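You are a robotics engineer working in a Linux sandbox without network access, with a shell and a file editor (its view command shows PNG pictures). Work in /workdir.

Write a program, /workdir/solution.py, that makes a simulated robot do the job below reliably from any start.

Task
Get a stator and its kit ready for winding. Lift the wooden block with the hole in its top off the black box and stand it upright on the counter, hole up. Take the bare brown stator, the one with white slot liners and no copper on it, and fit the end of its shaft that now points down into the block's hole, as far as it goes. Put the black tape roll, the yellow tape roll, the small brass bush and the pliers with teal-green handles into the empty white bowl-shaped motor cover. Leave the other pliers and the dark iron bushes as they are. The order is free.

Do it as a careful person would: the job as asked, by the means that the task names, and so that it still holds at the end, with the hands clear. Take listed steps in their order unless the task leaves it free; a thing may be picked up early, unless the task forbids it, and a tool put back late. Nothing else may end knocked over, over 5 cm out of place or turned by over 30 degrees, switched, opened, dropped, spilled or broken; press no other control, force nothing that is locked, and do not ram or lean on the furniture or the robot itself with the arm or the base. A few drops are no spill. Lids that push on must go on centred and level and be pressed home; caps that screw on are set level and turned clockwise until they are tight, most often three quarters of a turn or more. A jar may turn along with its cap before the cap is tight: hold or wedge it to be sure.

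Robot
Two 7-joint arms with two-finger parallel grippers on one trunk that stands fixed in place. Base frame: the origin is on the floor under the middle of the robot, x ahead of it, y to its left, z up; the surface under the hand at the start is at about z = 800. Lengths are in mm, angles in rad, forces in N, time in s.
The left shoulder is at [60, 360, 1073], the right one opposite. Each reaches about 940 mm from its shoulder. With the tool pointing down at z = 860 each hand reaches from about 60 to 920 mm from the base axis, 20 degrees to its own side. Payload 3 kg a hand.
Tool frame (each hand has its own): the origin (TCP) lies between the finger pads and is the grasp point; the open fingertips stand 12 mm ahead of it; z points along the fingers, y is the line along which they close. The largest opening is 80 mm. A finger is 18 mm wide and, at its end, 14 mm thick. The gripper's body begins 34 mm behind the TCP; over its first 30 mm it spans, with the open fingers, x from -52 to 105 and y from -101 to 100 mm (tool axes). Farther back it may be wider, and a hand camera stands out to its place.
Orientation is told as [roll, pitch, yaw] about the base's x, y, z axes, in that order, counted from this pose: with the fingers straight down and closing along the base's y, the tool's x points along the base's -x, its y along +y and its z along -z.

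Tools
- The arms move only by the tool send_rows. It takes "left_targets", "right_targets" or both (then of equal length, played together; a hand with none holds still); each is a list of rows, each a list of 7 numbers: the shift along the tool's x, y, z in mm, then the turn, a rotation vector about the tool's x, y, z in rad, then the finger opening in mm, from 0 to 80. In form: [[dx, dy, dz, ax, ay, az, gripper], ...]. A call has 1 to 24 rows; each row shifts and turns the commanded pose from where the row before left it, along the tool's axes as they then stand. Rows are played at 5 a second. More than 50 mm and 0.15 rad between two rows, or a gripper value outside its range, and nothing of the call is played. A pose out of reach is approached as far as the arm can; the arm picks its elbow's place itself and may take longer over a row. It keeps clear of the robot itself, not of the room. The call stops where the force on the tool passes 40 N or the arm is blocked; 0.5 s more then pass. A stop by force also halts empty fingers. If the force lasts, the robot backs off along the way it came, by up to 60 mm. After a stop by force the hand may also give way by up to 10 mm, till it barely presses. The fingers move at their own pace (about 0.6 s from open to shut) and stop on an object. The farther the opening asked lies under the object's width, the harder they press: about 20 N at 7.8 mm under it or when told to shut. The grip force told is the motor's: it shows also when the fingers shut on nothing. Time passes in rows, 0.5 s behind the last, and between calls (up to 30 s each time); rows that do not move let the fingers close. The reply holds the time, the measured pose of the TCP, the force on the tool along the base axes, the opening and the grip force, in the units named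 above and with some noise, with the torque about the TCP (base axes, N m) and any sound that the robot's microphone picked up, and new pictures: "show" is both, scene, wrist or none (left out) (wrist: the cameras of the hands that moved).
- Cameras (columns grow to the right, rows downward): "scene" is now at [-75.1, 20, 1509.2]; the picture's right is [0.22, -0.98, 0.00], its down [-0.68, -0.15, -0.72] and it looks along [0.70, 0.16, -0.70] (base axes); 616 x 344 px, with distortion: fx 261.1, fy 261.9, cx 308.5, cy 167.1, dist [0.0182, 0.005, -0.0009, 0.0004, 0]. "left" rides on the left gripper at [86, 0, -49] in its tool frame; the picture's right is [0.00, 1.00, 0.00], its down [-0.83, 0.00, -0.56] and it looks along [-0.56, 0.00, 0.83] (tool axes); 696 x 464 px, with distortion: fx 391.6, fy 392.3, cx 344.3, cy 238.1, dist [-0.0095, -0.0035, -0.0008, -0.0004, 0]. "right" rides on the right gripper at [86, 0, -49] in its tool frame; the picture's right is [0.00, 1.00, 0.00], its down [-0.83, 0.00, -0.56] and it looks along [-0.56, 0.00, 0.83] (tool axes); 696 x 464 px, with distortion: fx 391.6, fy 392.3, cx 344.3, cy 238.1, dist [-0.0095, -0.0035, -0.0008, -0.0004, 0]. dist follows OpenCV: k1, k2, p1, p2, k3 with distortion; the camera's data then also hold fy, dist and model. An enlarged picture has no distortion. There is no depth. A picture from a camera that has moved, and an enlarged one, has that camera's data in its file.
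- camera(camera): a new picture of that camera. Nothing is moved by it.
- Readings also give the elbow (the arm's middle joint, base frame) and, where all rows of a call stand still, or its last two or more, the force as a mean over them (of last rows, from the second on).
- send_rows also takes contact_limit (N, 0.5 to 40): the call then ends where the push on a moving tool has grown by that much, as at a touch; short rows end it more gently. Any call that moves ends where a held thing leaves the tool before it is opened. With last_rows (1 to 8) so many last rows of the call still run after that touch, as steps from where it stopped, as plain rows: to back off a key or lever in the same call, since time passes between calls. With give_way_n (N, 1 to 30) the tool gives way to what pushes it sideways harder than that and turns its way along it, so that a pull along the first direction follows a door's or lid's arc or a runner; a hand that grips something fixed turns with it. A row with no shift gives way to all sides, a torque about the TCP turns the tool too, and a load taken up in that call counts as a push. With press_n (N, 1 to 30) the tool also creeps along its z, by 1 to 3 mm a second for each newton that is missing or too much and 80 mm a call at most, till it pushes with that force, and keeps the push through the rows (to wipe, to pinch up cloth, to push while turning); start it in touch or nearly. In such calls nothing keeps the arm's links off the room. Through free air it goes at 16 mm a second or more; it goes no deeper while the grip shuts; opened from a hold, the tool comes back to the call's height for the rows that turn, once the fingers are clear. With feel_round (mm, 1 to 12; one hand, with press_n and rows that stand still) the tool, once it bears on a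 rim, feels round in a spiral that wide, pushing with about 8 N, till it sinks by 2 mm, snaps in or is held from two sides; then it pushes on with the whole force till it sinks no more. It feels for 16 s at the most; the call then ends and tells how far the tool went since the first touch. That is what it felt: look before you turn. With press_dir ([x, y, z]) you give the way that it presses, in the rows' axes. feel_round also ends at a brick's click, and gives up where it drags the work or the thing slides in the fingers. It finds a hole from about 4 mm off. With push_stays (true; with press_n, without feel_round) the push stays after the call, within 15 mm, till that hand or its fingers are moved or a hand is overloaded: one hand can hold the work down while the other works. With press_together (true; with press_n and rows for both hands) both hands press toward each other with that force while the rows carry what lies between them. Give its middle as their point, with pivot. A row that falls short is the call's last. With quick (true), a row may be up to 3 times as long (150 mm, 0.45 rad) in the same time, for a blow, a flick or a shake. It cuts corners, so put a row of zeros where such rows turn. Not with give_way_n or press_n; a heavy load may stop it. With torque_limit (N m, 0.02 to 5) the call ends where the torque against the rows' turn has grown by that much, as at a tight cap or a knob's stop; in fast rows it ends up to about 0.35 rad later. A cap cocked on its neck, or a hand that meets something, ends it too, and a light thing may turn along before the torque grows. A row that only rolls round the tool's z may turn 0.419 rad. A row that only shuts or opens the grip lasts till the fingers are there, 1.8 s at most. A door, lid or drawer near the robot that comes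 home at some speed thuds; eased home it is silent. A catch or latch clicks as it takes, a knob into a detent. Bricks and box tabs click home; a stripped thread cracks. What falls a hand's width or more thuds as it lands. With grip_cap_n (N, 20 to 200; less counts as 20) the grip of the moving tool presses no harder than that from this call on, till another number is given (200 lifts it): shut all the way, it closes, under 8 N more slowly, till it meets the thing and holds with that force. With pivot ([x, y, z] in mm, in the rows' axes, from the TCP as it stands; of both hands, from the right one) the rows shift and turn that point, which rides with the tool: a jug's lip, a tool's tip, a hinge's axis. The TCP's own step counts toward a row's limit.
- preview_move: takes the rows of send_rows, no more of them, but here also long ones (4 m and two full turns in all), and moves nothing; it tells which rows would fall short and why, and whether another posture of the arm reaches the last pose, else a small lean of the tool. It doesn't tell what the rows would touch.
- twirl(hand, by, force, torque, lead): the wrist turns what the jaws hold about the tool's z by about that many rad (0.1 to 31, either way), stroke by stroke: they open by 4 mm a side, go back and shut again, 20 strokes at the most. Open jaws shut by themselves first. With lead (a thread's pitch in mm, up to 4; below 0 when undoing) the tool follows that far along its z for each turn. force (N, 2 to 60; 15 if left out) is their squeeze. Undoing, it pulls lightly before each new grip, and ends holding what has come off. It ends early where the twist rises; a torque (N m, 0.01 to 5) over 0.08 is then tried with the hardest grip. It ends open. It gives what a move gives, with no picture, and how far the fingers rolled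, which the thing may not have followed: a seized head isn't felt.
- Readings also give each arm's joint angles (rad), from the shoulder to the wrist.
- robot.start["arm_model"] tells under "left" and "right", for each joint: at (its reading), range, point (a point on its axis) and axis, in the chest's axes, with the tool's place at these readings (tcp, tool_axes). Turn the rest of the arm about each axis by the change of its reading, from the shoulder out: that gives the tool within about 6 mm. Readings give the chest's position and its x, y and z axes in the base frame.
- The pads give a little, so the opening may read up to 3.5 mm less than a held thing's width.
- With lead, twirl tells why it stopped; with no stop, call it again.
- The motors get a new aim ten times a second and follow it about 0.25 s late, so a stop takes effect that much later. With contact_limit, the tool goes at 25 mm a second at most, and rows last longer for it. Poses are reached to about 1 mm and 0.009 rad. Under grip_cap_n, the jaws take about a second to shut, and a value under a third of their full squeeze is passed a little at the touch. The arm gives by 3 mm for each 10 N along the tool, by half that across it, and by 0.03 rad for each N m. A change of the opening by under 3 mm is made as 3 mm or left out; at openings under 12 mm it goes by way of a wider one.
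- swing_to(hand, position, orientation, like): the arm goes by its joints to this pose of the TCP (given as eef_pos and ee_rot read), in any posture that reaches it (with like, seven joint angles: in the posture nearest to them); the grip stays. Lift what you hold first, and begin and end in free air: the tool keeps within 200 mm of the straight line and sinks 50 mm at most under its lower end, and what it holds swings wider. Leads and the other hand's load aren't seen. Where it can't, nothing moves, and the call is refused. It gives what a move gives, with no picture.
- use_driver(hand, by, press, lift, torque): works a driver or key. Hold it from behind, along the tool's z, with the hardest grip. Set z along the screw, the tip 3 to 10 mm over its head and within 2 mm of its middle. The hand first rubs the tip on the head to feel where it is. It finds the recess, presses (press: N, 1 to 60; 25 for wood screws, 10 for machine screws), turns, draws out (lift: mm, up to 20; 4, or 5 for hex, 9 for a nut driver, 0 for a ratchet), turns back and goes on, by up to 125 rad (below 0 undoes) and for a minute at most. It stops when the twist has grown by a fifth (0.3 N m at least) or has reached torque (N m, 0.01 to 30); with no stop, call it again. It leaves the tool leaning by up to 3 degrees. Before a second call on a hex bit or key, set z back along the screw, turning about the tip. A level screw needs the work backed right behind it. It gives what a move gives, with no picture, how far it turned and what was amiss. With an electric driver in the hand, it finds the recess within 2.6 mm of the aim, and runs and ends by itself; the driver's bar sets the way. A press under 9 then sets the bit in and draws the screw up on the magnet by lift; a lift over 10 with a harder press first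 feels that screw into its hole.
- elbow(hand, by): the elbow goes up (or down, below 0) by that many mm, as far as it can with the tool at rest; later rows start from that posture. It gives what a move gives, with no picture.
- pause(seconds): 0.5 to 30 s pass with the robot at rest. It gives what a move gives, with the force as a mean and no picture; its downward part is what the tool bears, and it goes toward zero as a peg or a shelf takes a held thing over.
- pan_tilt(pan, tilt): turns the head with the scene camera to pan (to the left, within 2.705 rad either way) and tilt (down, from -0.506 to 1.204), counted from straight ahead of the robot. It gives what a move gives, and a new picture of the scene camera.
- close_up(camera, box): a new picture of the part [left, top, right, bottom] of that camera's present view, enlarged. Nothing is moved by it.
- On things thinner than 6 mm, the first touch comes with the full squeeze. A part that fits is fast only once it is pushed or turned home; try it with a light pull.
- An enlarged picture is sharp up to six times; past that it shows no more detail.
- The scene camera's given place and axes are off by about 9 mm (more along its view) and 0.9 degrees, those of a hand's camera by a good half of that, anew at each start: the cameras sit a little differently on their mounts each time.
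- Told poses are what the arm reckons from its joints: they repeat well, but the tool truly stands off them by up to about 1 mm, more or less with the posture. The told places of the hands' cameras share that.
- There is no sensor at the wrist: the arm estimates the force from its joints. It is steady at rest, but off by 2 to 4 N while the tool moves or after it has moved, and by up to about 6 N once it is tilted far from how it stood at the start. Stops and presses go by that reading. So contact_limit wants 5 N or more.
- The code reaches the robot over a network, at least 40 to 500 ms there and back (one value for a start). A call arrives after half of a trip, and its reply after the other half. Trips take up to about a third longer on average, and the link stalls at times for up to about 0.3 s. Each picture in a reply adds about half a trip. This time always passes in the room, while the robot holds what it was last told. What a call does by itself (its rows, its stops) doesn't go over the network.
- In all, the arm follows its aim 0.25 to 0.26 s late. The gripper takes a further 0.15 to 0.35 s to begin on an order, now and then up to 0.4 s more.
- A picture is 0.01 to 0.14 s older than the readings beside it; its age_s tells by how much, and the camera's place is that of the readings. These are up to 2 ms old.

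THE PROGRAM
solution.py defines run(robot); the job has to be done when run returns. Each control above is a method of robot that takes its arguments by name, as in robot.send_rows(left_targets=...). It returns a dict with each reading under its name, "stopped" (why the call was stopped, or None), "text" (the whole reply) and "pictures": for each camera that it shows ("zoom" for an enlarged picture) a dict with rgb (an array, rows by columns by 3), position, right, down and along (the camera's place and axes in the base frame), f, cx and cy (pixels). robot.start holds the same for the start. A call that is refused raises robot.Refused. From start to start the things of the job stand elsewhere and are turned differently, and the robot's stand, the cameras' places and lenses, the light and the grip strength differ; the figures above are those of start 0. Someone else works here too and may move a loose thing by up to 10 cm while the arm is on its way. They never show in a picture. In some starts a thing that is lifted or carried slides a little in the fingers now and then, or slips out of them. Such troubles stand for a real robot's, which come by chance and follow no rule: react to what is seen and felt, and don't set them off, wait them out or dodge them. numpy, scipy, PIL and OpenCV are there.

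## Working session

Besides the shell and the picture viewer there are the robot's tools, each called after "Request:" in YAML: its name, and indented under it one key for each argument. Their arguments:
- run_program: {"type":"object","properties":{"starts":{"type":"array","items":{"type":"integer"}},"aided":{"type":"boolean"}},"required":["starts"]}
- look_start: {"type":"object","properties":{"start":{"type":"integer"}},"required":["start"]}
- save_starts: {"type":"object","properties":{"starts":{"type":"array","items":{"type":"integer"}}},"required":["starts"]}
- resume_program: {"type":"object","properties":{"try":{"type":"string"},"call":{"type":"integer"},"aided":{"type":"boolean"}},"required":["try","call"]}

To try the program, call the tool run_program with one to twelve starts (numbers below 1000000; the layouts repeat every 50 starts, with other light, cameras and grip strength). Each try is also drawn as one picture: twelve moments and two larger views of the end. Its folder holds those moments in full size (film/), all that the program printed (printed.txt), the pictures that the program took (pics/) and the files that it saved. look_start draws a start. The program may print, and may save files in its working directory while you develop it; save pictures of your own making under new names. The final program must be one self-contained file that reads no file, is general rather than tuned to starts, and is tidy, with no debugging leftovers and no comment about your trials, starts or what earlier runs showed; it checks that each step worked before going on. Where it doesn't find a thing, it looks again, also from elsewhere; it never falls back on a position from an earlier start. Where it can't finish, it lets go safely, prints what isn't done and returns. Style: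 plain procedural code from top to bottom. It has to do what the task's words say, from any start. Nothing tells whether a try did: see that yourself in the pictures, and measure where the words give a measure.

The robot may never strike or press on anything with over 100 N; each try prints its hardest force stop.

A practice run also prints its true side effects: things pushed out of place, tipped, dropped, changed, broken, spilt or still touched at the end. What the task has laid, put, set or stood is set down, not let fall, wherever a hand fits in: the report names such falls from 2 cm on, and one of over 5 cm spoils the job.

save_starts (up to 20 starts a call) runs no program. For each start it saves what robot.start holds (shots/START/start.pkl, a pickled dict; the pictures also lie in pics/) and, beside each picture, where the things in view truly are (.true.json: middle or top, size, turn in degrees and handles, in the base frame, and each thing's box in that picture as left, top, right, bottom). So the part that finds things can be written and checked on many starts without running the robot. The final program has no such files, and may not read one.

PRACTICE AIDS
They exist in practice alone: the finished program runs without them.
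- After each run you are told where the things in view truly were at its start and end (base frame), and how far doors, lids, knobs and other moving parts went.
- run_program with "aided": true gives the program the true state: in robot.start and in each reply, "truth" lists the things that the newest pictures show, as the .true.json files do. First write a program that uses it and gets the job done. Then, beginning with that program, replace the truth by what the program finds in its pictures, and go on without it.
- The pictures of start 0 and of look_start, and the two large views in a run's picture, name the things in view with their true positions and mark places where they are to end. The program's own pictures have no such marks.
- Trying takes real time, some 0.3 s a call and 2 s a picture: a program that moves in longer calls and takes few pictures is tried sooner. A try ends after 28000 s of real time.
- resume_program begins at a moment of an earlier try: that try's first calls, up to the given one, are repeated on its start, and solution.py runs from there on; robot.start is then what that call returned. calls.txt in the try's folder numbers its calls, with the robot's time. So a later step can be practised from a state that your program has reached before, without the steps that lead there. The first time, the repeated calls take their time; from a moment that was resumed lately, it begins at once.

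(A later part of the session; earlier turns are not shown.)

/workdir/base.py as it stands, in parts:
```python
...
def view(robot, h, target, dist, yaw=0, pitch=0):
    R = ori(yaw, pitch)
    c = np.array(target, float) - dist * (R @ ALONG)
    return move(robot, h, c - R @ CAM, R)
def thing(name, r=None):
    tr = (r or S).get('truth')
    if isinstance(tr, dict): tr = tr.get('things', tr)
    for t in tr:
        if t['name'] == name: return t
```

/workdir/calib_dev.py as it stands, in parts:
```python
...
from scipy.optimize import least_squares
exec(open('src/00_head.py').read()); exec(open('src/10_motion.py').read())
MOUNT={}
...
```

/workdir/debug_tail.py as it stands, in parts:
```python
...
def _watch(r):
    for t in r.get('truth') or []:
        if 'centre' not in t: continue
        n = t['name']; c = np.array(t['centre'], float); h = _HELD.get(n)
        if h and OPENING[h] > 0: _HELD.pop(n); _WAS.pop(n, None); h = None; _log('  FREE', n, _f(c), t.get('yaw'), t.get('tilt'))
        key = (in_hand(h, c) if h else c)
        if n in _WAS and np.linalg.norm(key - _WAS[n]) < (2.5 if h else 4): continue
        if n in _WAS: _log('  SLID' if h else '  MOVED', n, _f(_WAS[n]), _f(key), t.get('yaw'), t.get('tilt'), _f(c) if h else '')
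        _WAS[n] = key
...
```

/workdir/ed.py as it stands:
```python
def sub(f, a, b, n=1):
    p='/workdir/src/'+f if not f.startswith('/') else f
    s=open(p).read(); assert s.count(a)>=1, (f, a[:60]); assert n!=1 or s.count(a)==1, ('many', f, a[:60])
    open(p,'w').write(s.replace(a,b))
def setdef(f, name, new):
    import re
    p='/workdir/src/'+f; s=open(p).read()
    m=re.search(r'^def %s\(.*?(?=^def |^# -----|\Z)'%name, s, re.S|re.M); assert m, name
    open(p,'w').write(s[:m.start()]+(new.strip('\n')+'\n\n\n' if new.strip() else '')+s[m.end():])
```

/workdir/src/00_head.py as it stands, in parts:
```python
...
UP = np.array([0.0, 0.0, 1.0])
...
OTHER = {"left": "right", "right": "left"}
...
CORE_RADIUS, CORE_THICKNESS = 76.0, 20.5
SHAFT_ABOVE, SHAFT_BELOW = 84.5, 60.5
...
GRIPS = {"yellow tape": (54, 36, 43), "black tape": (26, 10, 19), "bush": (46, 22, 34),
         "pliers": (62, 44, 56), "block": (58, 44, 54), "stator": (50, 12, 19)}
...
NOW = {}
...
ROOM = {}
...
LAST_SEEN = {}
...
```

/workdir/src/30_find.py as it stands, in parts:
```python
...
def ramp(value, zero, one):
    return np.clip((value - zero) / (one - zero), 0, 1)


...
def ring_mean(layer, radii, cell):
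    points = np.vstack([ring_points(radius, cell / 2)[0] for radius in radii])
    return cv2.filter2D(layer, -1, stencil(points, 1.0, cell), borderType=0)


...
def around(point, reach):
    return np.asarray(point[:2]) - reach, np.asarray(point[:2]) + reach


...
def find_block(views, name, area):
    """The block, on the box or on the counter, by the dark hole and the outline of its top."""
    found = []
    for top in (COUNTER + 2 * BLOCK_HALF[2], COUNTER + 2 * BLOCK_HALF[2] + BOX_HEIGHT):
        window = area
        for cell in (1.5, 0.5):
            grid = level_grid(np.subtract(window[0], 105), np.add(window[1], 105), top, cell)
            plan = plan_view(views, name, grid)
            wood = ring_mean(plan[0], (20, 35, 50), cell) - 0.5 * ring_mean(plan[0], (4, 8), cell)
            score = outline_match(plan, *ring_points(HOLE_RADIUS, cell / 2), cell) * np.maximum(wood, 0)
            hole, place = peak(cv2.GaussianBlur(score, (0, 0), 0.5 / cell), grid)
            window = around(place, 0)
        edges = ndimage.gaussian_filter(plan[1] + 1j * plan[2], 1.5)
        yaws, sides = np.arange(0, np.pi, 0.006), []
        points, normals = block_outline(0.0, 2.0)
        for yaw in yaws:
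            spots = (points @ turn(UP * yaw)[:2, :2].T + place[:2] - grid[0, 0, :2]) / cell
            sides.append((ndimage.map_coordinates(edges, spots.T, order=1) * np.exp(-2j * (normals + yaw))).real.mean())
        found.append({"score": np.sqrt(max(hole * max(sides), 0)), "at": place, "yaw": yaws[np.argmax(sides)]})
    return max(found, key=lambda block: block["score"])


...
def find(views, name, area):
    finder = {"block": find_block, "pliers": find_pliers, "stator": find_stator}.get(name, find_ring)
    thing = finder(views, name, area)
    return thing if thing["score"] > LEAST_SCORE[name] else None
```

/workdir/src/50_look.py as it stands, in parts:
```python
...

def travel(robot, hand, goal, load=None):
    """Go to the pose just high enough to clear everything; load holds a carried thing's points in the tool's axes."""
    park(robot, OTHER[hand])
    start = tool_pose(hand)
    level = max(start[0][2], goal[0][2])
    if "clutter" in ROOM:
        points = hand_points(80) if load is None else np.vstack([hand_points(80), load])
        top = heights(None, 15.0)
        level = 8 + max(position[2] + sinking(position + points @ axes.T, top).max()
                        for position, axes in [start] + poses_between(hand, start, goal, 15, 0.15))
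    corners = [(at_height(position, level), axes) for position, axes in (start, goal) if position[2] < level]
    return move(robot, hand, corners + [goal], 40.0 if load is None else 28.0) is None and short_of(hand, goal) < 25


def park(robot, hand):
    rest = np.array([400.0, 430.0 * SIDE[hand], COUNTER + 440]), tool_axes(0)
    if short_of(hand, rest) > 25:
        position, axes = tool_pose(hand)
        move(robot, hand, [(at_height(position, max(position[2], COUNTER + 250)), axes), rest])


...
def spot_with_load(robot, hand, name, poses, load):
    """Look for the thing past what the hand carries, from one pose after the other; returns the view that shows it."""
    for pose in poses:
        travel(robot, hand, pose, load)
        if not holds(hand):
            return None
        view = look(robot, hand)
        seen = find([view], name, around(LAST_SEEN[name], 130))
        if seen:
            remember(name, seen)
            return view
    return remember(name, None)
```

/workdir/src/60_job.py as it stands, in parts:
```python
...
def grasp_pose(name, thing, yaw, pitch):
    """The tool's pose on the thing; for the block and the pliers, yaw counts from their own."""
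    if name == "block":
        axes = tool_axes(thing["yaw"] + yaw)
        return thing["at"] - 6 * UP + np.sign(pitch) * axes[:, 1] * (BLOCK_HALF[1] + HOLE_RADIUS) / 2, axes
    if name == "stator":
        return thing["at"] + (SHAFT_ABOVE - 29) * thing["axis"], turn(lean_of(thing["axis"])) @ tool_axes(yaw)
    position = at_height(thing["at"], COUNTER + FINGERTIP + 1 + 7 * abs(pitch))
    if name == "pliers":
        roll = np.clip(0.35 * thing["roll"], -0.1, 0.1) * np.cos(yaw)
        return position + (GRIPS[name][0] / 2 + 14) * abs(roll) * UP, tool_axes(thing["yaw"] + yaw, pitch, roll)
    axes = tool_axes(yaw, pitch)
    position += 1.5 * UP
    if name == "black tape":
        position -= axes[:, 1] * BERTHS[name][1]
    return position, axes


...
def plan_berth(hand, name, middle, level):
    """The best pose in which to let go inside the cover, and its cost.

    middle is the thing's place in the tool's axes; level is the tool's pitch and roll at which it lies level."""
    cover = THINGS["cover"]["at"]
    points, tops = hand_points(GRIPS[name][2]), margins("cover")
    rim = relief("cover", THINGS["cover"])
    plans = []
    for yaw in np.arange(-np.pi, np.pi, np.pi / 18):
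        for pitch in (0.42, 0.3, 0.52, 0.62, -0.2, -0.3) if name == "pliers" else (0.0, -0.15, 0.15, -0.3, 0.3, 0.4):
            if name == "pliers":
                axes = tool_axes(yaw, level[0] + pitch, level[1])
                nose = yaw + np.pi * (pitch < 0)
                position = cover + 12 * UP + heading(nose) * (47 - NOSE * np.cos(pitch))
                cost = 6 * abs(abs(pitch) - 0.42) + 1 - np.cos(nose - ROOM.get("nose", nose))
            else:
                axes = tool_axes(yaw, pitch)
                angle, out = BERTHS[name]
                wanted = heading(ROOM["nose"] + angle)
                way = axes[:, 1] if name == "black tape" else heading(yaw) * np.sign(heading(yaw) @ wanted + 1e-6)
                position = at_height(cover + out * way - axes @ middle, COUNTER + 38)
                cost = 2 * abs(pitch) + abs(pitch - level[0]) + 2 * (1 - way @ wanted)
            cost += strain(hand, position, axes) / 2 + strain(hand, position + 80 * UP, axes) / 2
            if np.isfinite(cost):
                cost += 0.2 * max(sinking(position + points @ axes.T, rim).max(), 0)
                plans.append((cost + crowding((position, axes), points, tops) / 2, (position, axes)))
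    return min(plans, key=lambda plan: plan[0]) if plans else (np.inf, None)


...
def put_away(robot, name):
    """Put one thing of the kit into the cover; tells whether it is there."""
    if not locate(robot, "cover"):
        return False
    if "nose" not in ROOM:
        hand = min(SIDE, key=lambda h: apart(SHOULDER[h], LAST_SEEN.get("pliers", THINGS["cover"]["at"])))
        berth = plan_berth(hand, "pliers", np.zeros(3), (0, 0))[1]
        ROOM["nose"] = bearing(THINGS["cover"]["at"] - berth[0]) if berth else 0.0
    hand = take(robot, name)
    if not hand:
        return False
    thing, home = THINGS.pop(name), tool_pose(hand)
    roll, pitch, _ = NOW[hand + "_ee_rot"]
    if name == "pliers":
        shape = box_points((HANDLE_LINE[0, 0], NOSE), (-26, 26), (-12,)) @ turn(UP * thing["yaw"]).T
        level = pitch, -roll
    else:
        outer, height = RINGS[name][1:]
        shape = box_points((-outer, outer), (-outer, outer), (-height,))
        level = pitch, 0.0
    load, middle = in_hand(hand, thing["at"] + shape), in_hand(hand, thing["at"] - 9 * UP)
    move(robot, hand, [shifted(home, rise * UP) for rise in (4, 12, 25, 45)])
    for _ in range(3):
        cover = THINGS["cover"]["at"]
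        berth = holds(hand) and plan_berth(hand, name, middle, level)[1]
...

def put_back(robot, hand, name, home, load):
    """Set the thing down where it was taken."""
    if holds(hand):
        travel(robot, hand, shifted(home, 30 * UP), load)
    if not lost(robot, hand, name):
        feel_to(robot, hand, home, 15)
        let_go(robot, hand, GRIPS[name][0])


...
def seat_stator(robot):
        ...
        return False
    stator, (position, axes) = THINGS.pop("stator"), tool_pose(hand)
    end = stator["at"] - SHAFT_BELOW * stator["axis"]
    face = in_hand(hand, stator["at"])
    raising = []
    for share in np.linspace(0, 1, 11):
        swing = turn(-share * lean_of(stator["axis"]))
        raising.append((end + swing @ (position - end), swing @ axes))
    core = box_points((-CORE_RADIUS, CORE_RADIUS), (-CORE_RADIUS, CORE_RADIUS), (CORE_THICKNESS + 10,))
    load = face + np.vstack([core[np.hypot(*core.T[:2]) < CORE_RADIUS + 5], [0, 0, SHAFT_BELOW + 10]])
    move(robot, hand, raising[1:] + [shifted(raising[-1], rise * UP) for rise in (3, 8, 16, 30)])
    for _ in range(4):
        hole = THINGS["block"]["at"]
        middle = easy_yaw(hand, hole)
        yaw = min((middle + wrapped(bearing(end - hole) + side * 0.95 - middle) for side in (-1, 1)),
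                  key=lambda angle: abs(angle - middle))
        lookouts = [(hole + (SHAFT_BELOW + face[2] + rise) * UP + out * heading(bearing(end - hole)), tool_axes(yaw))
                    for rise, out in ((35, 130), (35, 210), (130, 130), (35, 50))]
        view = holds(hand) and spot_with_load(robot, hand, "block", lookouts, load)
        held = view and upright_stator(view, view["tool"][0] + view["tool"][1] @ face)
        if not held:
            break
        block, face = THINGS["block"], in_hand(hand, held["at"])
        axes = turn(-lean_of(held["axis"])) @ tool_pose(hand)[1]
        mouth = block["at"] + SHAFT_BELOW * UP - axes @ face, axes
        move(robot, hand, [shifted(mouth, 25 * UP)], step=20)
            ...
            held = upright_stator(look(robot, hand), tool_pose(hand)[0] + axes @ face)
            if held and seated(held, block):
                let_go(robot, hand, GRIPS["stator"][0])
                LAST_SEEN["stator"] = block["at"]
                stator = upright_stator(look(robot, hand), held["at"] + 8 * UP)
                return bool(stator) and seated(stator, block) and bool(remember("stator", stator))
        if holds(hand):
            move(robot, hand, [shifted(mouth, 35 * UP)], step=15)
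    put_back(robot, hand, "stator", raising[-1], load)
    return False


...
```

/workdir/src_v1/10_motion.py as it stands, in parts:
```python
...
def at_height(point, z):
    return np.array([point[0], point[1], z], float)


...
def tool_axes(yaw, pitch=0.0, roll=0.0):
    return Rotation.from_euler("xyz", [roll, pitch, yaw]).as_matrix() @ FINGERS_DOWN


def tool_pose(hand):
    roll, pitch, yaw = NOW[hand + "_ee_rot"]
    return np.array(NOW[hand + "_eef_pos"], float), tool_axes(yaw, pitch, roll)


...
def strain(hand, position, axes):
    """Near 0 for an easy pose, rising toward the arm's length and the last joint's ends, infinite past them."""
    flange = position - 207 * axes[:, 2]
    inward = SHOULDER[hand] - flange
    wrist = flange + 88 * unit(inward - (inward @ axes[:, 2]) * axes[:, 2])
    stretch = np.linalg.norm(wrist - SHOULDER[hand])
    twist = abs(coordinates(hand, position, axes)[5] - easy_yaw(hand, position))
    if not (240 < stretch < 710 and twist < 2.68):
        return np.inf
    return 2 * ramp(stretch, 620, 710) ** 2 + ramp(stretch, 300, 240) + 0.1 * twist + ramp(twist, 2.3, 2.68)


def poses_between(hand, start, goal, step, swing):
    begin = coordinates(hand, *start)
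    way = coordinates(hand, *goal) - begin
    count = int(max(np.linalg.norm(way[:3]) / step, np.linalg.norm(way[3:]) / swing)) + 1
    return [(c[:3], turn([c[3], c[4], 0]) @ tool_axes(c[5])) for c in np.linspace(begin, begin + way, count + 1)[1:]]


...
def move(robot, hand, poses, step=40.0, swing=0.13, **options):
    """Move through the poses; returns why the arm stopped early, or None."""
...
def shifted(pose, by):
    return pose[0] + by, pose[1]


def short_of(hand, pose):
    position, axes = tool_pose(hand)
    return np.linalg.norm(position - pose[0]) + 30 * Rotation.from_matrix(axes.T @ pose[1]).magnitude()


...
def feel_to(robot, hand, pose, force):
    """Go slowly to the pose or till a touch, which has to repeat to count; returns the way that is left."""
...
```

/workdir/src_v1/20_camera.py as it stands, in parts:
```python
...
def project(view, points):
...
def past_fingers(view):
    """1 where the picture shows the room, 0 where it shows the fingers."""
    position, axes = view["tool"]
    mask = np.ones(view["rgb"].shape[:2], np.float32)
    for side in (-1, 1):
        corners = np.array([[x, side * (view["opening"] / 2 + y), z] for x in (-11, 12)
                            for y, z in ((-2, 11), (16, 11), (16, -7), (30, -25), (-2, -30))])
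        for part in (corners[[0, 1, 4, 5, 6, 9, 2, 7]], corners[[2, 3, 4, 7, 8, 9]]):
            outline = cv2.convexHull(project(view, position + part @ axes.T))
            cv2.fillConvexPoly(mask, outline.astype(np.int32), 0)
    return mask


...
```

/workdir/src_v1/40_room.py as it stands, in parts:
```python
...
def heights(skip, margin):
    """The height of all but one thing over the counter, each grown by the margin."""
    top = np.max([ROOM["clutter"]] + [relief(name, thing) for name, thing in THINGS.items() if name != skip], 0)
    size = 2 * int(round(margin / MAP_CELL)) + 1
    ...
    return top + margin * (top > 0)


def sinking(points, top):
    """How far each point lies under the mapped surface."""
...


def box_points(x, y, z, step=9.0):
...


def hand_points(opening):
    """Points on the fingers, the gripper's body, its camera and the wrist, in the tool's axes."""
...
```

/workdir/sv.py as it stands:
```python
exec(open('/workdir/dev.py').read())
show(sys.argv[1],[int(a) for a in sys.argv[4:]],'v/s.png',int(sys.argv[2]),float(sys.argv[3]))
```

```bash
cd /workdir && awk '/stand_block/{f=1} f' runs/010_start0/log.txt | cut -c1-190 | head -32; for s in 0 3 8; do echo == $s; awk '/plan_grasp \[pliers/{f=1} f' runs/010_start$s/log.txt | grep -v travel | cut -c1-190 | head -34; done
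```

```text
203 stand_block [] -> True 
203 plan_grasp [stator] -> [0.00,right,1.57,0.00] 
206 travel [right,[[390.8,1.17,1013.6],rpy[-0.01,-0.54,1.57]]] -> True [390.3,0.50,1013.4] F[-1.90,0.30,-2.00] gap 80.0
206 find [[view29],stator] -> {score=0.35 at=[393.7,93.4,857.7] axis=[-0.00,-0.51,0.86]} TRUE [392.0, 90.0, 866.0] -82.0 31
209 find [[view30],stator] -> {score=0.40 at=[393.6,93.3,856.8] axis=[-0.00,-0.51,0.86]} TRUE [392.0, 90.0, 866.0] -82.0 31
214 feel_to [right,[[392.9,65.6,904.0],rpy[-0.01,-0.54,1.57]],7] -> 0.57 [392.5,65.6,903.6] F[-1.80,0.10,-1.50] gap 49.9
216 set_fingers [right,0] -> 14.9 [392.7,65.5,903.4] F[-2.50,-0.10,-1.50] gap 14.9
216 take [stator] -> right 
224 travel [right,[[431.6,-97.0,1050.5],rpy[0.00,0.00,0.79]]] -> True [431.2,-96.5,1050.1] F[-1.20,-0.40,-14.1] gap 14.9
224 find [[view31],block] -> None TRUE [453.0, -225.0, 850.0] -90.0 0
227 travel [right,[[418.2,-18.1,1050.5],rpy[0.00,0.00,0.79]]] -> True [417.8,-18.0,1050.6] F[-0.80,-1.30,-14.4] gap 14.9
227 find [[view32],block] -> None TRUE [453.0, -225.0, 850.0] -90.0 0
230 travel [right,[[431.6,-97.0,1145.5],rpy[0.00,0.00,0.79]]] -> True [432.0,-97.0,1145.9] F[-0.60,0.50,-15.3] gap 14.9
230 find [[view33],block] -> None TRUE [453.0, -225.0, 850.0] -90.0 0
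233 travel [right,[[445.0,-175.9,1050.5],rpy[0.00,0.00,0.79]]] -> True [444.6,-176.2,1050.6] F[-0.30,-0.50,-13.2] gap 14.9
233 find [[view34],block] -> None TRUE [453.0, -225.0, 850.0] -90.0 0
238 travel [right,[[393.6,125.2,950.3],rpy[0.01,0.00,1.57]]] -> True [393.1,123.9,949.6] F[-1.10,0.40,-13.6] gap 14.9
240 feel_to [right,[[393.6,125.2,920.3],rpy[0.01,0.00,1.57]],15] -> 1.24 [393.3,125.1,919.1] F[-2.20,-0.30,-13.6] gap 14.9
242   FREE bare stator [393.0,128.0,872.0] -84.0 0
242 set_fingers [right,50] -> 49.9 [393.8,125.2,920.0] F[-0.50,-0.10,0.20] gap 49.9
244 seat_stator [] -> False 
248 travel [right,[[424.7,-225.1,1161.7],rpy[0.00,0.39,0.00]]] -> True [424.7,-225.5,1161.7] F[-1.10,-0.90,-0.70] gap 79.8
252 travel [right,[[441.8,-292.2,1168.1],rpy[-0.00,0.29,1.40]]] -> True [442.3,-291.2,1167.9] F[-0.30,-0.30,0.90] gap 79.8
252 find [[view35,view36],block] -> {score=0.64 at=[453.4,-224.1,900.0] yaw=1.57} TRUE [453.0, -225.0, 850.0] -90.0 0
260 travel [left,[[363.6,97.2,1161.7],rpy[0.00,0.39,0.00]]] -> True [363.5,97.8,1161.6] F[0.90,-0.10,-0.30] gap 79.8
268 travel [right,[[380.7,30.1,1168.1],rpy[-0.00,0.29,1.40]]] -> True [381.0,28.2,1170.3] F[-0.40,-1.10,-0.80] gap 79.8
268 find [[view37,view38],stator] -> {score=0.30 at=[393.6,129.7,857.0] axis=[-0.00,-0.01,1.00]} TRUE [393.0, 128.0, 872.0] -84.0 0
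268 plan_grasp [stator] -> [0.00,right,1.83,0.00] 
273 travel [right,[[393.0,128.3,1042.5],rpy[-0.01,-0.01,1.83]]] -> True [392.3,129.9,1042.5] F[0.00,-0.90,0.00] gap 79.8
273 find [[view39],stator] -> {score=0.38 at=[394.7,128.0,862.2] axis=[-0.01,-0.01,1.00]} TRUE [393.0, 128.0, 872.0] -84.0 0
276 find [[view40],stator] -> {score=0.36 at=[394.5,128.0,860.6] axis=[-0.01,0.00,1.00]} TRUE [393.0, 128.0, 872.0] -84.0 0
281 feel_to [right,[[394.1,128.0,915.6],rpy[-0.01,-0.01,1.83]],7] -> 0.77 [394.5,127.3,915.5] F[-0.60,-0.90,1.10] gap 49.9
== 0
338 plan_grasp [pliers] -> [8.8,left,0.00,0.00] 
345 find [[view50],pliers] -> {score=1.00 at=[404.1,378.5,812.1] roll=0.20 yaw=-0.08} TRUE [450.0, 365.0, 808.0] -5.0 18
348 find [[view51],pliers] -> {score=1.00 at=[401.7,378.2,814.5] roll=0.27 yaw=-0.07} TRUE [450.0, 365.0, 808.0] -5.0 18
353 feel_to [left,[[402.9,378.4,817.5],rpy[0.10,0.00,-0.08]],7] -> 0.59 [402.6,378.4,817.0] F[0.90,-1.30,1.50] gap 61.9
355 set_fingers [left,0] -> 48.3 [402.5,378.5,817.1] F[1.00,-1.00,1.60] gap 48.3
355 take [pliers] -> left 
357   MOVED teal nose pliers handle [433.0,388.0,816.0] [433.0,388.0,861.0] None None 
357 plan_berth [left,pliers,[-0.42,-1.22,12.1],[0.00,-0.10]] -> [1.14,[[605.4,128.6,875.0],rpy[-0.10,0.42,-1.05]]] 
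362   MOVED teal nose pliers handle [433.0,388.0,861.0] [653.0,72.0,926.0] None None 
362 find [[view52],cover] -> {score=0.32 at=[638.5,71.5,863.0]} TRUE [640.0, 70.0, 807.0] -90.0 None
365   MOVED teal nose pliers handle [653.0,72.0,926.0] [628.0,112.0,915.0] None None 
368   SLID teal nose pliers [-48.3,-9.6,8.2] [-49.2,-9.9,4.4] -62.0 23 [618.0,87.0,857.0]
368   MOVED teal nose pliers handle [628.0,112.0,915.0] [629.0,112.0,868.0] None None 
368   STOP left stopped in row 6 (left hand): the force on the tool changed by as much as was asked; the c [605.1,129.9,880.0] [2.0, -0.3, 1.5]
369   STOP left stopped in row 2 (left hand): the force on the tool changed by as much as was asked; the c [604.9,129.9,880.1] [2.5, -0.8, 1.6]
369 feel_to [left,[[604.9,129.6,863.0],rpy[-0.10,0.42,-1.05]],6] -> 17.1 [604.9,129.9,880.1] F[2.50,-0.80,1.60] gap 47.8
371   FREE teal nose pliers [619.0,85.0,857.0] -64.0 18
371   MOVED teal nose pliers handle [629.0,112.0,868.0] [630.0,112.0,862.0] None None 
371 set_fingers [left,57.8] -> 57.8 [605.0,129.9,880.2] F[1.90,0.10,1.00] gap 57.8
373 in_cover [view53,pliers] -> True TRUE [619.0, 85.0, 857.0] -64.0 18
373 put_away [pliers] -> True 
385 cpu 64.980045674
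== 3
278 plan_grasp [pliers] -> [2.42,left,0.00,0.30] 
285 find [[view43],pliers] -> {score=1.00 at=[355.0,377.8,811.3] roll=0.17 yaw=-0.08} TRUE [400.0, 365.0, 808.0] -5.0 18
288 find [[view44],pliers] -> {score=1.00 at=[354.1,377.8,813.3] roll=0.21 yaw=-0.07} TRUE [400.0, 365.0, 808.0] -5.0 18
292 feel_to [left,[[354.4,377.8,819.6],rpy[0.10,0.30,-0.08]],7] -> 1.10 [353.6,377.7,820.4] F[-0.40,-0.80,0.20] gap 61.9
294   MOVED teal nose pliers handle [383.0,388.0,816.0] [383.0,386.0,821.0] None None 
294 set_fingers [left,0] -> 45.5 [354.2,377.5,821.9] F[-2.70,0.40,7.3] gap 45.5
294 take [pliers] -> left 
296   SLID teal nose pliers [-48.7,-8.4,-4.4] [-58.1,-17.4,25.4] -3.0 15 [401.0,359.0,807.0]
296   MOVED teal nose pliers handle [383.0,386.0,821.0] [383.0,381.0,814.0] None None 
296   STOP left stopped in row 4 (left hand): the held thing left the tool; the commanded pose is now the  [354.6,377.2,849.9] [-0.9, 1.8, -2.3]
298   FREE teal nose pliers [401.0,359.0,807.0] -3.0 15
298 set_fingers [left,62] -> 61.6 [354.4,377.3,849.8] F[-0.80,2.50,-2.30] gap 61.6
300 put_away [pliers] -> False 
305 find [[view45,view46],pliers] -> {score=1.00 at=[354.3,369.3,812.1] roll=0.36 yaw=-0.05} TRUE [401.0, 359.0, 807.0] -3.0 15
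305 plan_grasp [pliers] -> [2.55,right,0.00,-0.15] 
315 find [[view47],pliers] -> {score=1.00 at=[355.1,370.0,809.5] roll=0.22 yaw=-0.04} TRUE [401.0, 359.0, 807.0] -3.0 15
318 find [[view48],pliers] -> {score=0.64 at=[351.3,370.0,812.1] roll=0.32 yaw=-0.01} TRUE [401.0, 359.0, 807.0] -3.0 15
322 feel_to [right,[[353.0,369.9,818.5],rpy[0.10,-0.15,-0.03]],7] -> 0.64 [353.4,369.6,819.0] F[-2.50,0.00,1.90] gap 62.1
324 set_fingers [right,0] -> 48.1 [353.2,369.4,818.9] F[-1.90,-1.30,1.70] gap 48.1
324 take [pliers] -> right 
325   MOVED teal nose pliers handle [383.0,381.0,814.0] [382.0,382.0,860.0] None None 
325 plan_berth [right,pliers,[2.64,-1.16,16.2],[-0.15,-0.10]] -> [0.80,[[536.0,121.0,875.0],rpy[-0.10,-0.45,2.27]]] 
331   MOVED teal nose pliers handle [382.0,382.0,860.0] [524.0,116.0,921.0] None None 
331 find [[view49],cover] -> {score=0.46 at=[586.0,64.5,863.0]} TRUE [584.0, 65.0, 807.0] -90.0 None
333   MOVED teal nose pliers handle [524.0,116.0,921.0] [512.0,135.0,934.0] None None 
336   MOVED teal nose pliers handle [512.0,135.0,934.0] [512.0,135.0,882.0] None None 
336   STOP right stopped in row 7 (right hand): the force on the tool changed by as much as was asked; the  [539.6,120.1,878.3] [-2.1, 0.2, 1.3]
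337   STOP right stopped in row 2 (right hand): the force on the tool changed by as much as was asked; the  [539.6,120.1,878.3] [-2.2, 0.8, 1.7]
337 feel_to [right,[[539.5,120.0,863.0],rpy[-0.10,-0.45,2.27]],6] -> 15.3 [539.6,120.1,878.3] F[-2.20,0.80,1.70] gap 47.8
339   FREE teal nose pliers [514.0,185.0,809.0] 124.0 0
339   MOVED teal nose pliers handle [512.0,135.0,882.0] [506.0,156.0,809.0] None None 
339 set_fingers [right,57.8] -> 58.0 [539.6,120.1,878.3] F[-2.00,0.70,1.80] gap 58.0
341 in_cover [view50,pliers] -> False TRUE [514.0, 185.0, 809.0] 124.0 0
341 put_away [pliers] -> False 
== 8
284 plan_grasp [pliers] -> [2.53,left,0.00,0.00] 
291 find [[view43],pliers] -> {score=1.00 at=[604.2,379.2,812.2] roll=0.18 yaw=-0.07} TRUE [650.0, 365.0, 808.0] -5.0 18
293 find [[view44],pliers] -> {score=1.00 at=[601.4,379.2,815.0] roll=0.27 yaw=-0.07} TRUE [650.0, 365.0, 808.0] -5.0 18
297 feel_to [left,[[602.8,379.1,817.5],rpy[0.10,0.00,-0.08]],7] -> 0.42 [602.7,379.4,817.3] F[0.30,0.70,0.90] gap 62.1
299 set_fingers [left,0] -> 48.1 [602.7,379.3,817.5] F[0.30,1.20,2.20] gap 48.1
299 take [pliers] -> left 
301   MOVED teal nose pliers handle [633.0,388.0,816.0] [633.0,388.0,860.0] None None 
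301 plan_berth [left,pliers,[-0.23,-1.46,12.6],[0.01,-0.10]] -> [8.7,[[888.4,55.3,875.0],rpy[-0.10,0.63,2.79]]] 
303   SOUND ['heard: thud']
303   SLID teal nose pliers [-48.3,-10.4,8.2] [-87.8,-84.7,175.8] 37.0 19 [684.0,305.0,813.0]
303   MOVED teal nose pliers handle [633.0,388.0,860.0] [655.0,310.0,808.0] None None 
303   STOP left stopped in row 6 (left hand): the held thing left the tool; the commanded pose is now the  [602.2,378.7,996.5] [0.3, 0.0, 0.3]
304   FREE teal nose pliers [684.0,305.0,814.0] 37.0 20
304 set_fingers [left,62] -> 61.9 [602.3,378.5,996.9] F[-0.90,0.30,1.10] gap 61.9
306 put_away [pliers] -> False 
312 find [[view45,view46],pliers] -> {score=1.00 at=[641.4,285.0,814.9] roll=-0.31 yaw=0.64} TRUE [684.0, 305.0, 814.0] 37.0 20
312 plan_grasp [pliers] -> [2.08,left,0.00,0.00] 
315 find [[view47],pliers] -> {score=1.00 at=[641.7,285.4,811.6] roll=-0.19 yaw=0.63} TRUE [684.0, 305.0, 814.0] 37.0 20
317 find [[view48],pliers] -> {score=0.61 at=[639.2,286.0,813.7] roll=-0.43 yaw=0.63} TRUE [684.0, 305.0, 814.0] 37.0 20
321 feel_to [left,[[640.3,285.6,817.5],rpy[-0.10,0.00,0.63]],7] -> 0.50 [640.0,285.3,817.3] F[0.40,0.30,0.40] gap 61.9
323 set_fingers [left,0] -> 47.6 [640.0,285.4,817.4] F[0.10,-1.00,-0.40] gap 47.6
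323 take [pliers] -> left 
324   MOVED teal nose pliers handle [655.0,310.0,808.0] [655.0,310.0,852.0] None None 
324 plan_berth [left,pliers,[-0.37,1.19,12.9],[-0.00,0.09]] -> [5.1,[[771.6,36.2,875.0],rpy[0.09,-0.20,-2.62]]] 
330   MOVED teal nose pliers handle [655.0,310.0,852.0] [761.0,85.0,1022.0] None None 
332   MOVED teal nose pliers handle [761.0,85.0,1022.0] [775.0,31.0,1021.0] None None 
332 find [[view49],cover] -> {score=0.59 at=[837.5,74.0,863.0]} TRUE [837.0, 73.0, 807.0] -93.0 None
335   MOVED teal nose pliers handle [775.0,31.0,1021.0] [753.0,10.0,929.0] None None 
338   MOVED teal nose pliers handle [753.0,10.0,929.0] [753.0,10.0,877.0] None None 
338   STOP left stopped in row 7 (left hand): the force on the tool changed by as much as was asked; the c [771.7,36.5,877.8] [0.2, -1.2, 1.8]
339   STOP left stopped in row 2 (left hand): the force on the tool changed by as much as was asked; the c [771.8,36.7,877.7] [1.6, -1.6, 0.5]
339 feel_to [left,[[772.1,36.2,863.0],rpy[0.09,-0.20,-2.62]],6] -> 14.7 [771.8,36.7,877.7] F[1.60,-1.60,0.50] gap 47.6
341   FREE teal nose pliers [719.0,18.0,839.0] -151.0 28
341   MOVED teal nose pliers handle [753.0,10.0,877.0] [745.0,7.0,847.0] None None 
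```

```bash
cd /workdir && for s in 0 3 8; do echo == $s; grep -E "SLID|MOVED|FREE|SOUND|take|put_away|in_cover" runs/010_start$s/log.txt | grep -v handle | cut -c1-150 | awk '/take \[stator/{exit} 1'; done; python3 sv.py 010_start0 3 0.62 31 32 33 34 52 53
```

```text
== 0
16   MOVED wound stator [802.0,342.0,879.0] [806.0,151.0,879.0] -80.0 0 
50   MOVED wound stator [806.0,151.0,879.0] [802.0,342.0,879.0] -80.0 0 
50   MOVED wound stator [802.0,342.0,879.0] [806.0,151.0,879.0] -80.0 0 
50   MOVED wound stator [806.0,151.0,879.0] [802.0,342.0,879.0] -80.0 0 
54   MOVED wound stator [802.0,342.0,879.0] [806.0,151.0,879.0] -80.0 0 
54   MOVED wound stator [806.0,151.0,879.0] [802.0,342.0,879.0] -80.0 0 
54   MOVED wound stator [802.0,342.0,879.0] [806.0,151.0,879.0] -80.0 0 
54   MOVED wound stator [806.0,151.0,879.0] [802.0,342.0,879.0] -80.0 0 
95 take [yellow tape] -> left 
101   MOVED wound stator [802.0,342.0,879.0] [806.0,151.0,879.0] -80.0 0 
110   FREE yellow tape roll [616.0,56.0,823.0] -123.0 26
111 in_cover [view17,yellow tape] -> True TRUE [616.0, 56.0, 823.0] -123.0 26
111 put_away [yellow tape] -> True 
129 take [black tape] -> left 
144   FREE insulating tape roll [654.0,85.0,825.0] -125.0 18
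146 in_cover [view21,black tape] -> True TRUE [654.0, 85.0, 825.0] -125.0 18
146 put_away [black tape] -> True 
158 take [bush] -> left 
171   FREE brass shaft bush [616.0,99.0,820.0] 88.0 103
172 in_cover [view25,bush] -> True TRUE [616.0, 99.0, 820.0] 88.0 103
172 put_away [bush] -> True 
189 take [block] -> right 
201   FREE wooden stator stand [453.0,-225.0,850.0] -90.0 0
== 3
40   MOVED wound stator [756.0,151.0,879.0] [752.0,342.0,879.0] -80.0 0 
40   MOVED wound stator [752.0,342.0,879.0] [756.0,151.0,879.0] -80.0 0 
40   MOVED wound stator [756.0,151.0,879.0] [752.0,342.0,879.0] -80.0 0 
47   MOVED wound stator [752.0,342.0,879.0] [756.0,151.0,879.0] -80.0 0 
47   MOVED wound stator [756.0,151.0,879.0] [752.0,342.0,879.0] -80.0 0 
47   MOVED wound stator [752.0,342.0,879.0] [756.0,151.0,879.0] -80.0 0 
47   MOVED wound stator [756.0,151.0,879.0] [752.0,342.0,879.0] -80.0 0 
50   MOVED wound stator [752.0,342.0,879.0] [756.0,151.0,879.0] -80.0 0 
50   MOVED wound stator [756.0,151.0,879.0] [752.0,342.0,879.0] -80.0 0 
50   MOVED wound stator [752.0,342.0,879.0] [756.0,151.0,879.0] -80.0 0 
50   MOVED wound stator [756.0,151.0,879.0] [752.0,342.0,879.0] -80.0 0 
83   MOVED wound stator [752.0,342.0,879.0] [756.0,151.0,879.0] -80.0 0 
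93 take [yellow tape] -> left 
111   FREE yellow tape roll [561.0,56.0,823.0] -68.0 23
113 in_cover [view17,yellow tape] -> True TRUE [561.0, 56.0, 823.0] -68.0 23
113 put_away [yellow tape] -> True 
125 take [black tape] -> left 
139   FREE insulating tape roll [603.0,77.0,826.0] -126.0 7
139   MOVED yellow tape roll [561.0,56.0,823.0] [555.0,53.0,823.0] -68.0 21 
139   MOVED spare motor cover [590.0,70.0,833.0] [584.0,65.0,833.0] -90.0 0 
140 in_cover [view21,black tape] -> True TRUE [603.0, 77.0, 826.0] -126.0 7
140 put_away [black tape] -> True 
150 take [bush] -> left 
162   FREE brass shaft bush [558.0,90.0,820.0] 70.0 103
164 in_cover [view25,bush] -> True TRUE [558.0, 90.0, 820.0] 70.0 103
164 put_away [bush] -> True 
178 take [block] -> right 
190   FREE wooden stator stand [403.0,-227.0,850.0] -90.0 0
== 8
90 take [yellow tape] -> left 
95   MOVED wound stator [1006.0,151.0,879.0] [1002.0,342.0,879.0] -80.0 0 
95   MOVED wound stator [1002.0,342.0,879.0] [1006.0,151.0,879.0] -80.0 0 
105   FREE yellow tape roll [821.0,97.0,823.0] -34.0 25
105   MOVED spare motor cover [840.0,70.0,833.0] [837.0,73.0,833.0] -93.0 0 
107 in_cover [view17,yellow tape] -> True TRUE [821.0, 97.0, 823.0] -34.0 25
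107 put_away [yellow tape] -> True 
120 take [black tape] -> left 
127   MOVED wound stator [1006.0,151.0,879.0] [1002.0,342.0,879.0] -80.0 0 
128   MOVED wound stator [1002.0,342.0,879.0] [1006.0,151.0,879.0] -80.0 0 
137   FREE insulating tape roll [851.0,59.0,826.0] 149.0 13
139 in_cover [view21,black tape] -> True TRUE [851.0, 59.0, 826.0] 149.0 13
139 put_away [black tape] -> True 
150 take [bush] -> left 
164   FREE brass shaft bush [864.0,65.0,842.0] -35.0 8
166 in_cover [view25,bush] -> True TRUE [864.0, 65.0, 842.0] -35.0 8
166 put_away [bush] -> True 
186 take [block] -> right 
193   SLID wooden stator stand [-0.47,-36.6,44.1] [-0.19,-34.6,50.1] -179.0 2 [626.0,-134.0,864.0]
198   FREE wooden stator stand [626.0,-135.0,850.0] -180.0 0
```

View /workdir/v/s.png

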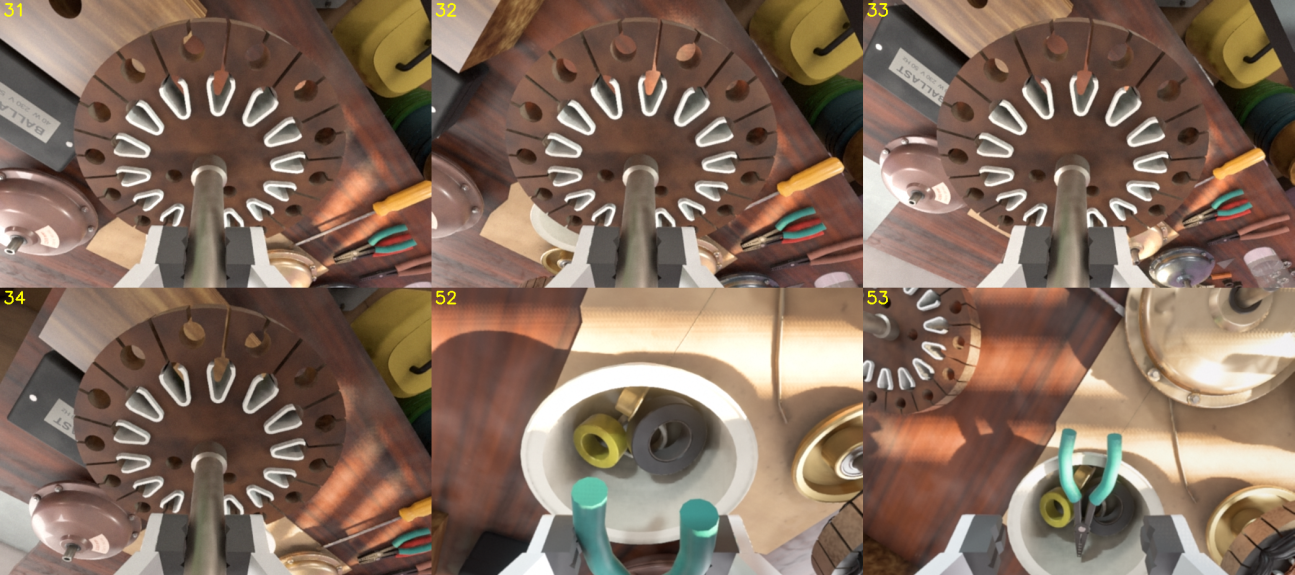

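```bash
cd /workdir && grep -h -B1 "take \[bush\] -> [lr]" runs/010_start*/log.txt | grep set_f | cut -c1-120; python3 - <<'E'
import pickle,numpy as np
S=pickle.load(open('shots/0/start.pkl','rb'))
m=S['arm_model']['left']
print(m if not isinstance(m,dict) else {k:v for k,v in m.items()})
E
python3 - <<'E'
from ed import *
setdef('50_look.py','travel','''
def travel(robot, hand, goal, load=None):
    """Go to the pose just high enough to clear everything; load holds a carried thing's points in the tool's axes."""
    park(robot, OTHER[hand])
    step = 40.0 if load is None else 28.0
    path = [tool_pose(hand)] + poses_between(hand, tool_pose(hand), goal, 0.8 * step, 0.125)
    z = np.array([position[2] for position, _ in path])
    if "clutter" in ROOM:
        points = hand_points(80) if load is None else np.vstack([hand_points(NOW[hand + "_finger_gap"]), load])
        top = heights(None, 12.5)
        z += [max(sinking(position + points @ axes.T, top).max() + 5, 0) for position, axes in path]
        z[:-1] = ndimage.maximum_filter1d(z, 3)[:-1]
        z = np.minimum(np.maximum.accumulate(z), np.maximum.accumulate(z[::-1])[::-1])
    path = [(at_height(position, level), axes) for (position, axes), level in zip(path, z)]
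    return move(robot, hand, path + [goal], step) is None and short_of(hand, goal) < 25
''')
sub('10_motion.py','''    count = int(max(np.linalg.norm(way[:3]) / step, np.linalg.norm(way[3:]) / swing)) + 1
''','''    count = int(max(np.linalg.norm(way[:3]) / step, np.linalg.norm(way[3:]) / swing) + 0.999)
''')
sub('30_find.py','''            wood = ring_mean(plan[0], (20, 35, 50), cell) - 0.5 * ring_mean(plan[0], (4, 8), cell)
''','''            sight = np.maximum(ring_mean(plan[4], (20, 35, 50), cell), 0.4)
            wood = ring_mean(plan[0], (20, 35, 50), cell) / sight - 0.5 * ring_mean(plan[0], (4, 8), cell)
''')
sub('30_find.py','''            sides.append((ndimage.map_coordinates(edges, spots.T, order=1) * np.exp(-2j * (normals + yaw))).real.mean())
''','''            match = ndimage.map_coordinates(edges, spots.T, order=1) * np.exp(-2j * (normals + yaw))
            sides.append(match.real.mean() / max(ndimage.map_coordinates(plan[4], spots.T, order=0).mean(), 0.2))
''')
sub('50_look.py','''        seen = find([view], name, around(LAST_SEEN[name], 130))
''','''        position, axes = view["tool"]
        if name == "block":
            cv2.fillConvexPoly(view["room"], cv2.convexHull(project(view, position + load @ axes.T)).astype(np.int32), 0)
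        seen = find([view], name, around(LAST_SEEN[name], 110))
''')
sub('60_job.py','''        roll = np.clip(0.35 * thing["roll"], -0.1, 0.1) * np.cos(yaw)
        return position + (GRIPS[name][0] / 2 + 14) * abs(roll) * UP,''','''        roll = np.clip(0.15 * thing["roll"], -0.05, 0.05) * np.cos(yaw)
        return position + ((GRIPS[name][0] / 2 + 14) * abs(roll) - 1) * UP,''')
sub('60_job.py','(0.42, 0.3, 0.52, 0.62, -0.2, -0.3)','(0.42, 0.3, 0.52, 0.2)')
sub('60_job.py','''                axes = tool_axes(yaw, level[0] + pitch, level[1])
                nose = yaw + np.pi * (pitch < 0)
''','''                axes = tool_axes(yaw, level[0] + pitch * np.cos(level[2]), level[1])
                nose = yaw + level[2]
''')
sub('60_job.py','np.zeros(3), (0, 0))','np.zeros(3), (0, 0, 0))')
sub('60_job.py','''    roll, pitch, _ = NOW''','''    roll, pitch, yaw = NOW''')
sub('60_job.py','''        level = pitch, -roll
''','''        level = pitch, -2 * roll, thing["yaw"] - yaw
''')
sub('60_job.py','''    core = box_points((-CORE_RADIUS, CORE_RADIUS), (-CORE_RADIUS, CORE_RADIUS), (CORE_THICKNESS + 10,))
    load = face + np.vstack([core[np.hypot(*core.T[:2]) < CORE_RADIUS + 5], [0, 0, SHAFT_BELOW + 10]])
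''','''    core = box_points((-CORE_RADIUS, CORE_RADIUS), (-CORE_RADIUS, CORE_RADIUS), (0, CORE_THICKNESS + 10))
    load = face + np.vstack([core[np.hypot(*core.T[:2]) < CORE_RADIUS + 3], [0, 0, SHAFT_BELOW + 10]])
''')
sub('60_job.py','side * 0.95 - middle','side * 1.3 - middle')
sub('60_job.py','((35, 130), (35, 210), (130, 130), (35, 50))','((35, 145), (35, 205), (35, 85))')
sub('60_job.py','def put_back(robot, hand, name, home, load):','def put_back(robot, hand, name, home, load, tipping=()):')
sub('60_job.py','''        feel_to(robot, hand, home, 15)
''','''        feel_to(robot, hand, home, 15)
        move(robot, hand, [shifted(pose, tool_pose(hand)[0] - home[0]) for pose in tipping])
''')
sub('60_job.py','put_back(robot, hand, "stator", raising[-1], load)','put_back(robot, hand, "stator", raising[-1], load, raising[-2::-1])')
sub('10_motion.py','240 < stretch','228 < stretch')
sub('10_motion.py','ramp(stretch, 300, 240)','ramp(stretch, 280, 228)')
sub('/workdir/debug_tail.py',"if 'centre' not in t: continue","if 'centre' not in t or 'handle' in t['name'] or 'wound' in t['name'] or 'iron' in t['name']: continue")
E
./build.sh; cat > ev.sh <<'E'
#!/bin/bash
# events of a run
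for d in $(ls -dv runs/$1_start*); do echo "== $d $(tail -1 $d/printed.txt)"; grep -E "SLID|MOVED|SOUND|> None|> False|force on the tool passed|blocked" $d/log.txt | grep -v -E "calibrate|map_room" | cut -c1-${3:-130} | head -${2:-12}; done
E
chmod +x ev.sh
```

```text
158 set_fingers [left,0] -> 23.7 [513.9,21.4,815.4] F[0.80,-0.50,2.30] gap 23.7
150 set_fingers [left,0] -> 23.4 [500.8,-93.6,817.7] F[-1.50,3.00,0.60] gap 23.4
150 set_fingers [left,0] -> 23.7 [636.5,-65.6,813.9] F[0.70,1.40,-0.20] gap 23.7
{'at': [0.02531, -0.09913, -0.00785, 1.98915, -0.00105, 1.25227, 0.01693], 'range': [[-2.86234, 2.86234], [-1.72788, 1.72788], [-2.86234, 2.86234], [0.10472, 3.03687], [-2.86234, 2.86234], [-0.57596, 3.12414], [-3.64774, 2.07694]], 'point': [[60.0, 360.0, 0.0], [60.0, 360.0, 0.0], [28.7, 360.8, 314.4], [110.8, 359.4, 322.6], [501.3, 352.5, 280.5], [501.3, 352.5, 280.5], [589.2, 351.0, 173.4]], 'axis': [[0.0, 0.0, -1.0], [0.0253, 0.9997, 0.0], [0.0989, -0.0025, -0.9951], [0.0175, 0.9998, -0.0008], [-0.9494, 0.0168, 0.3138], [0.0178, 0.9998, 0.0002], [0.0006, -0.0003, 1.0]], 'slides': [False, False, False, False, False, False, False], 'tcp': [589.1, 351.0, 73.4], 'tool_axes': [[-1.0, 0.0009, 0.0006], [0.0009, 1.0, 0.0003], [-0.0006, 0.0003, -1.0]]}
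```

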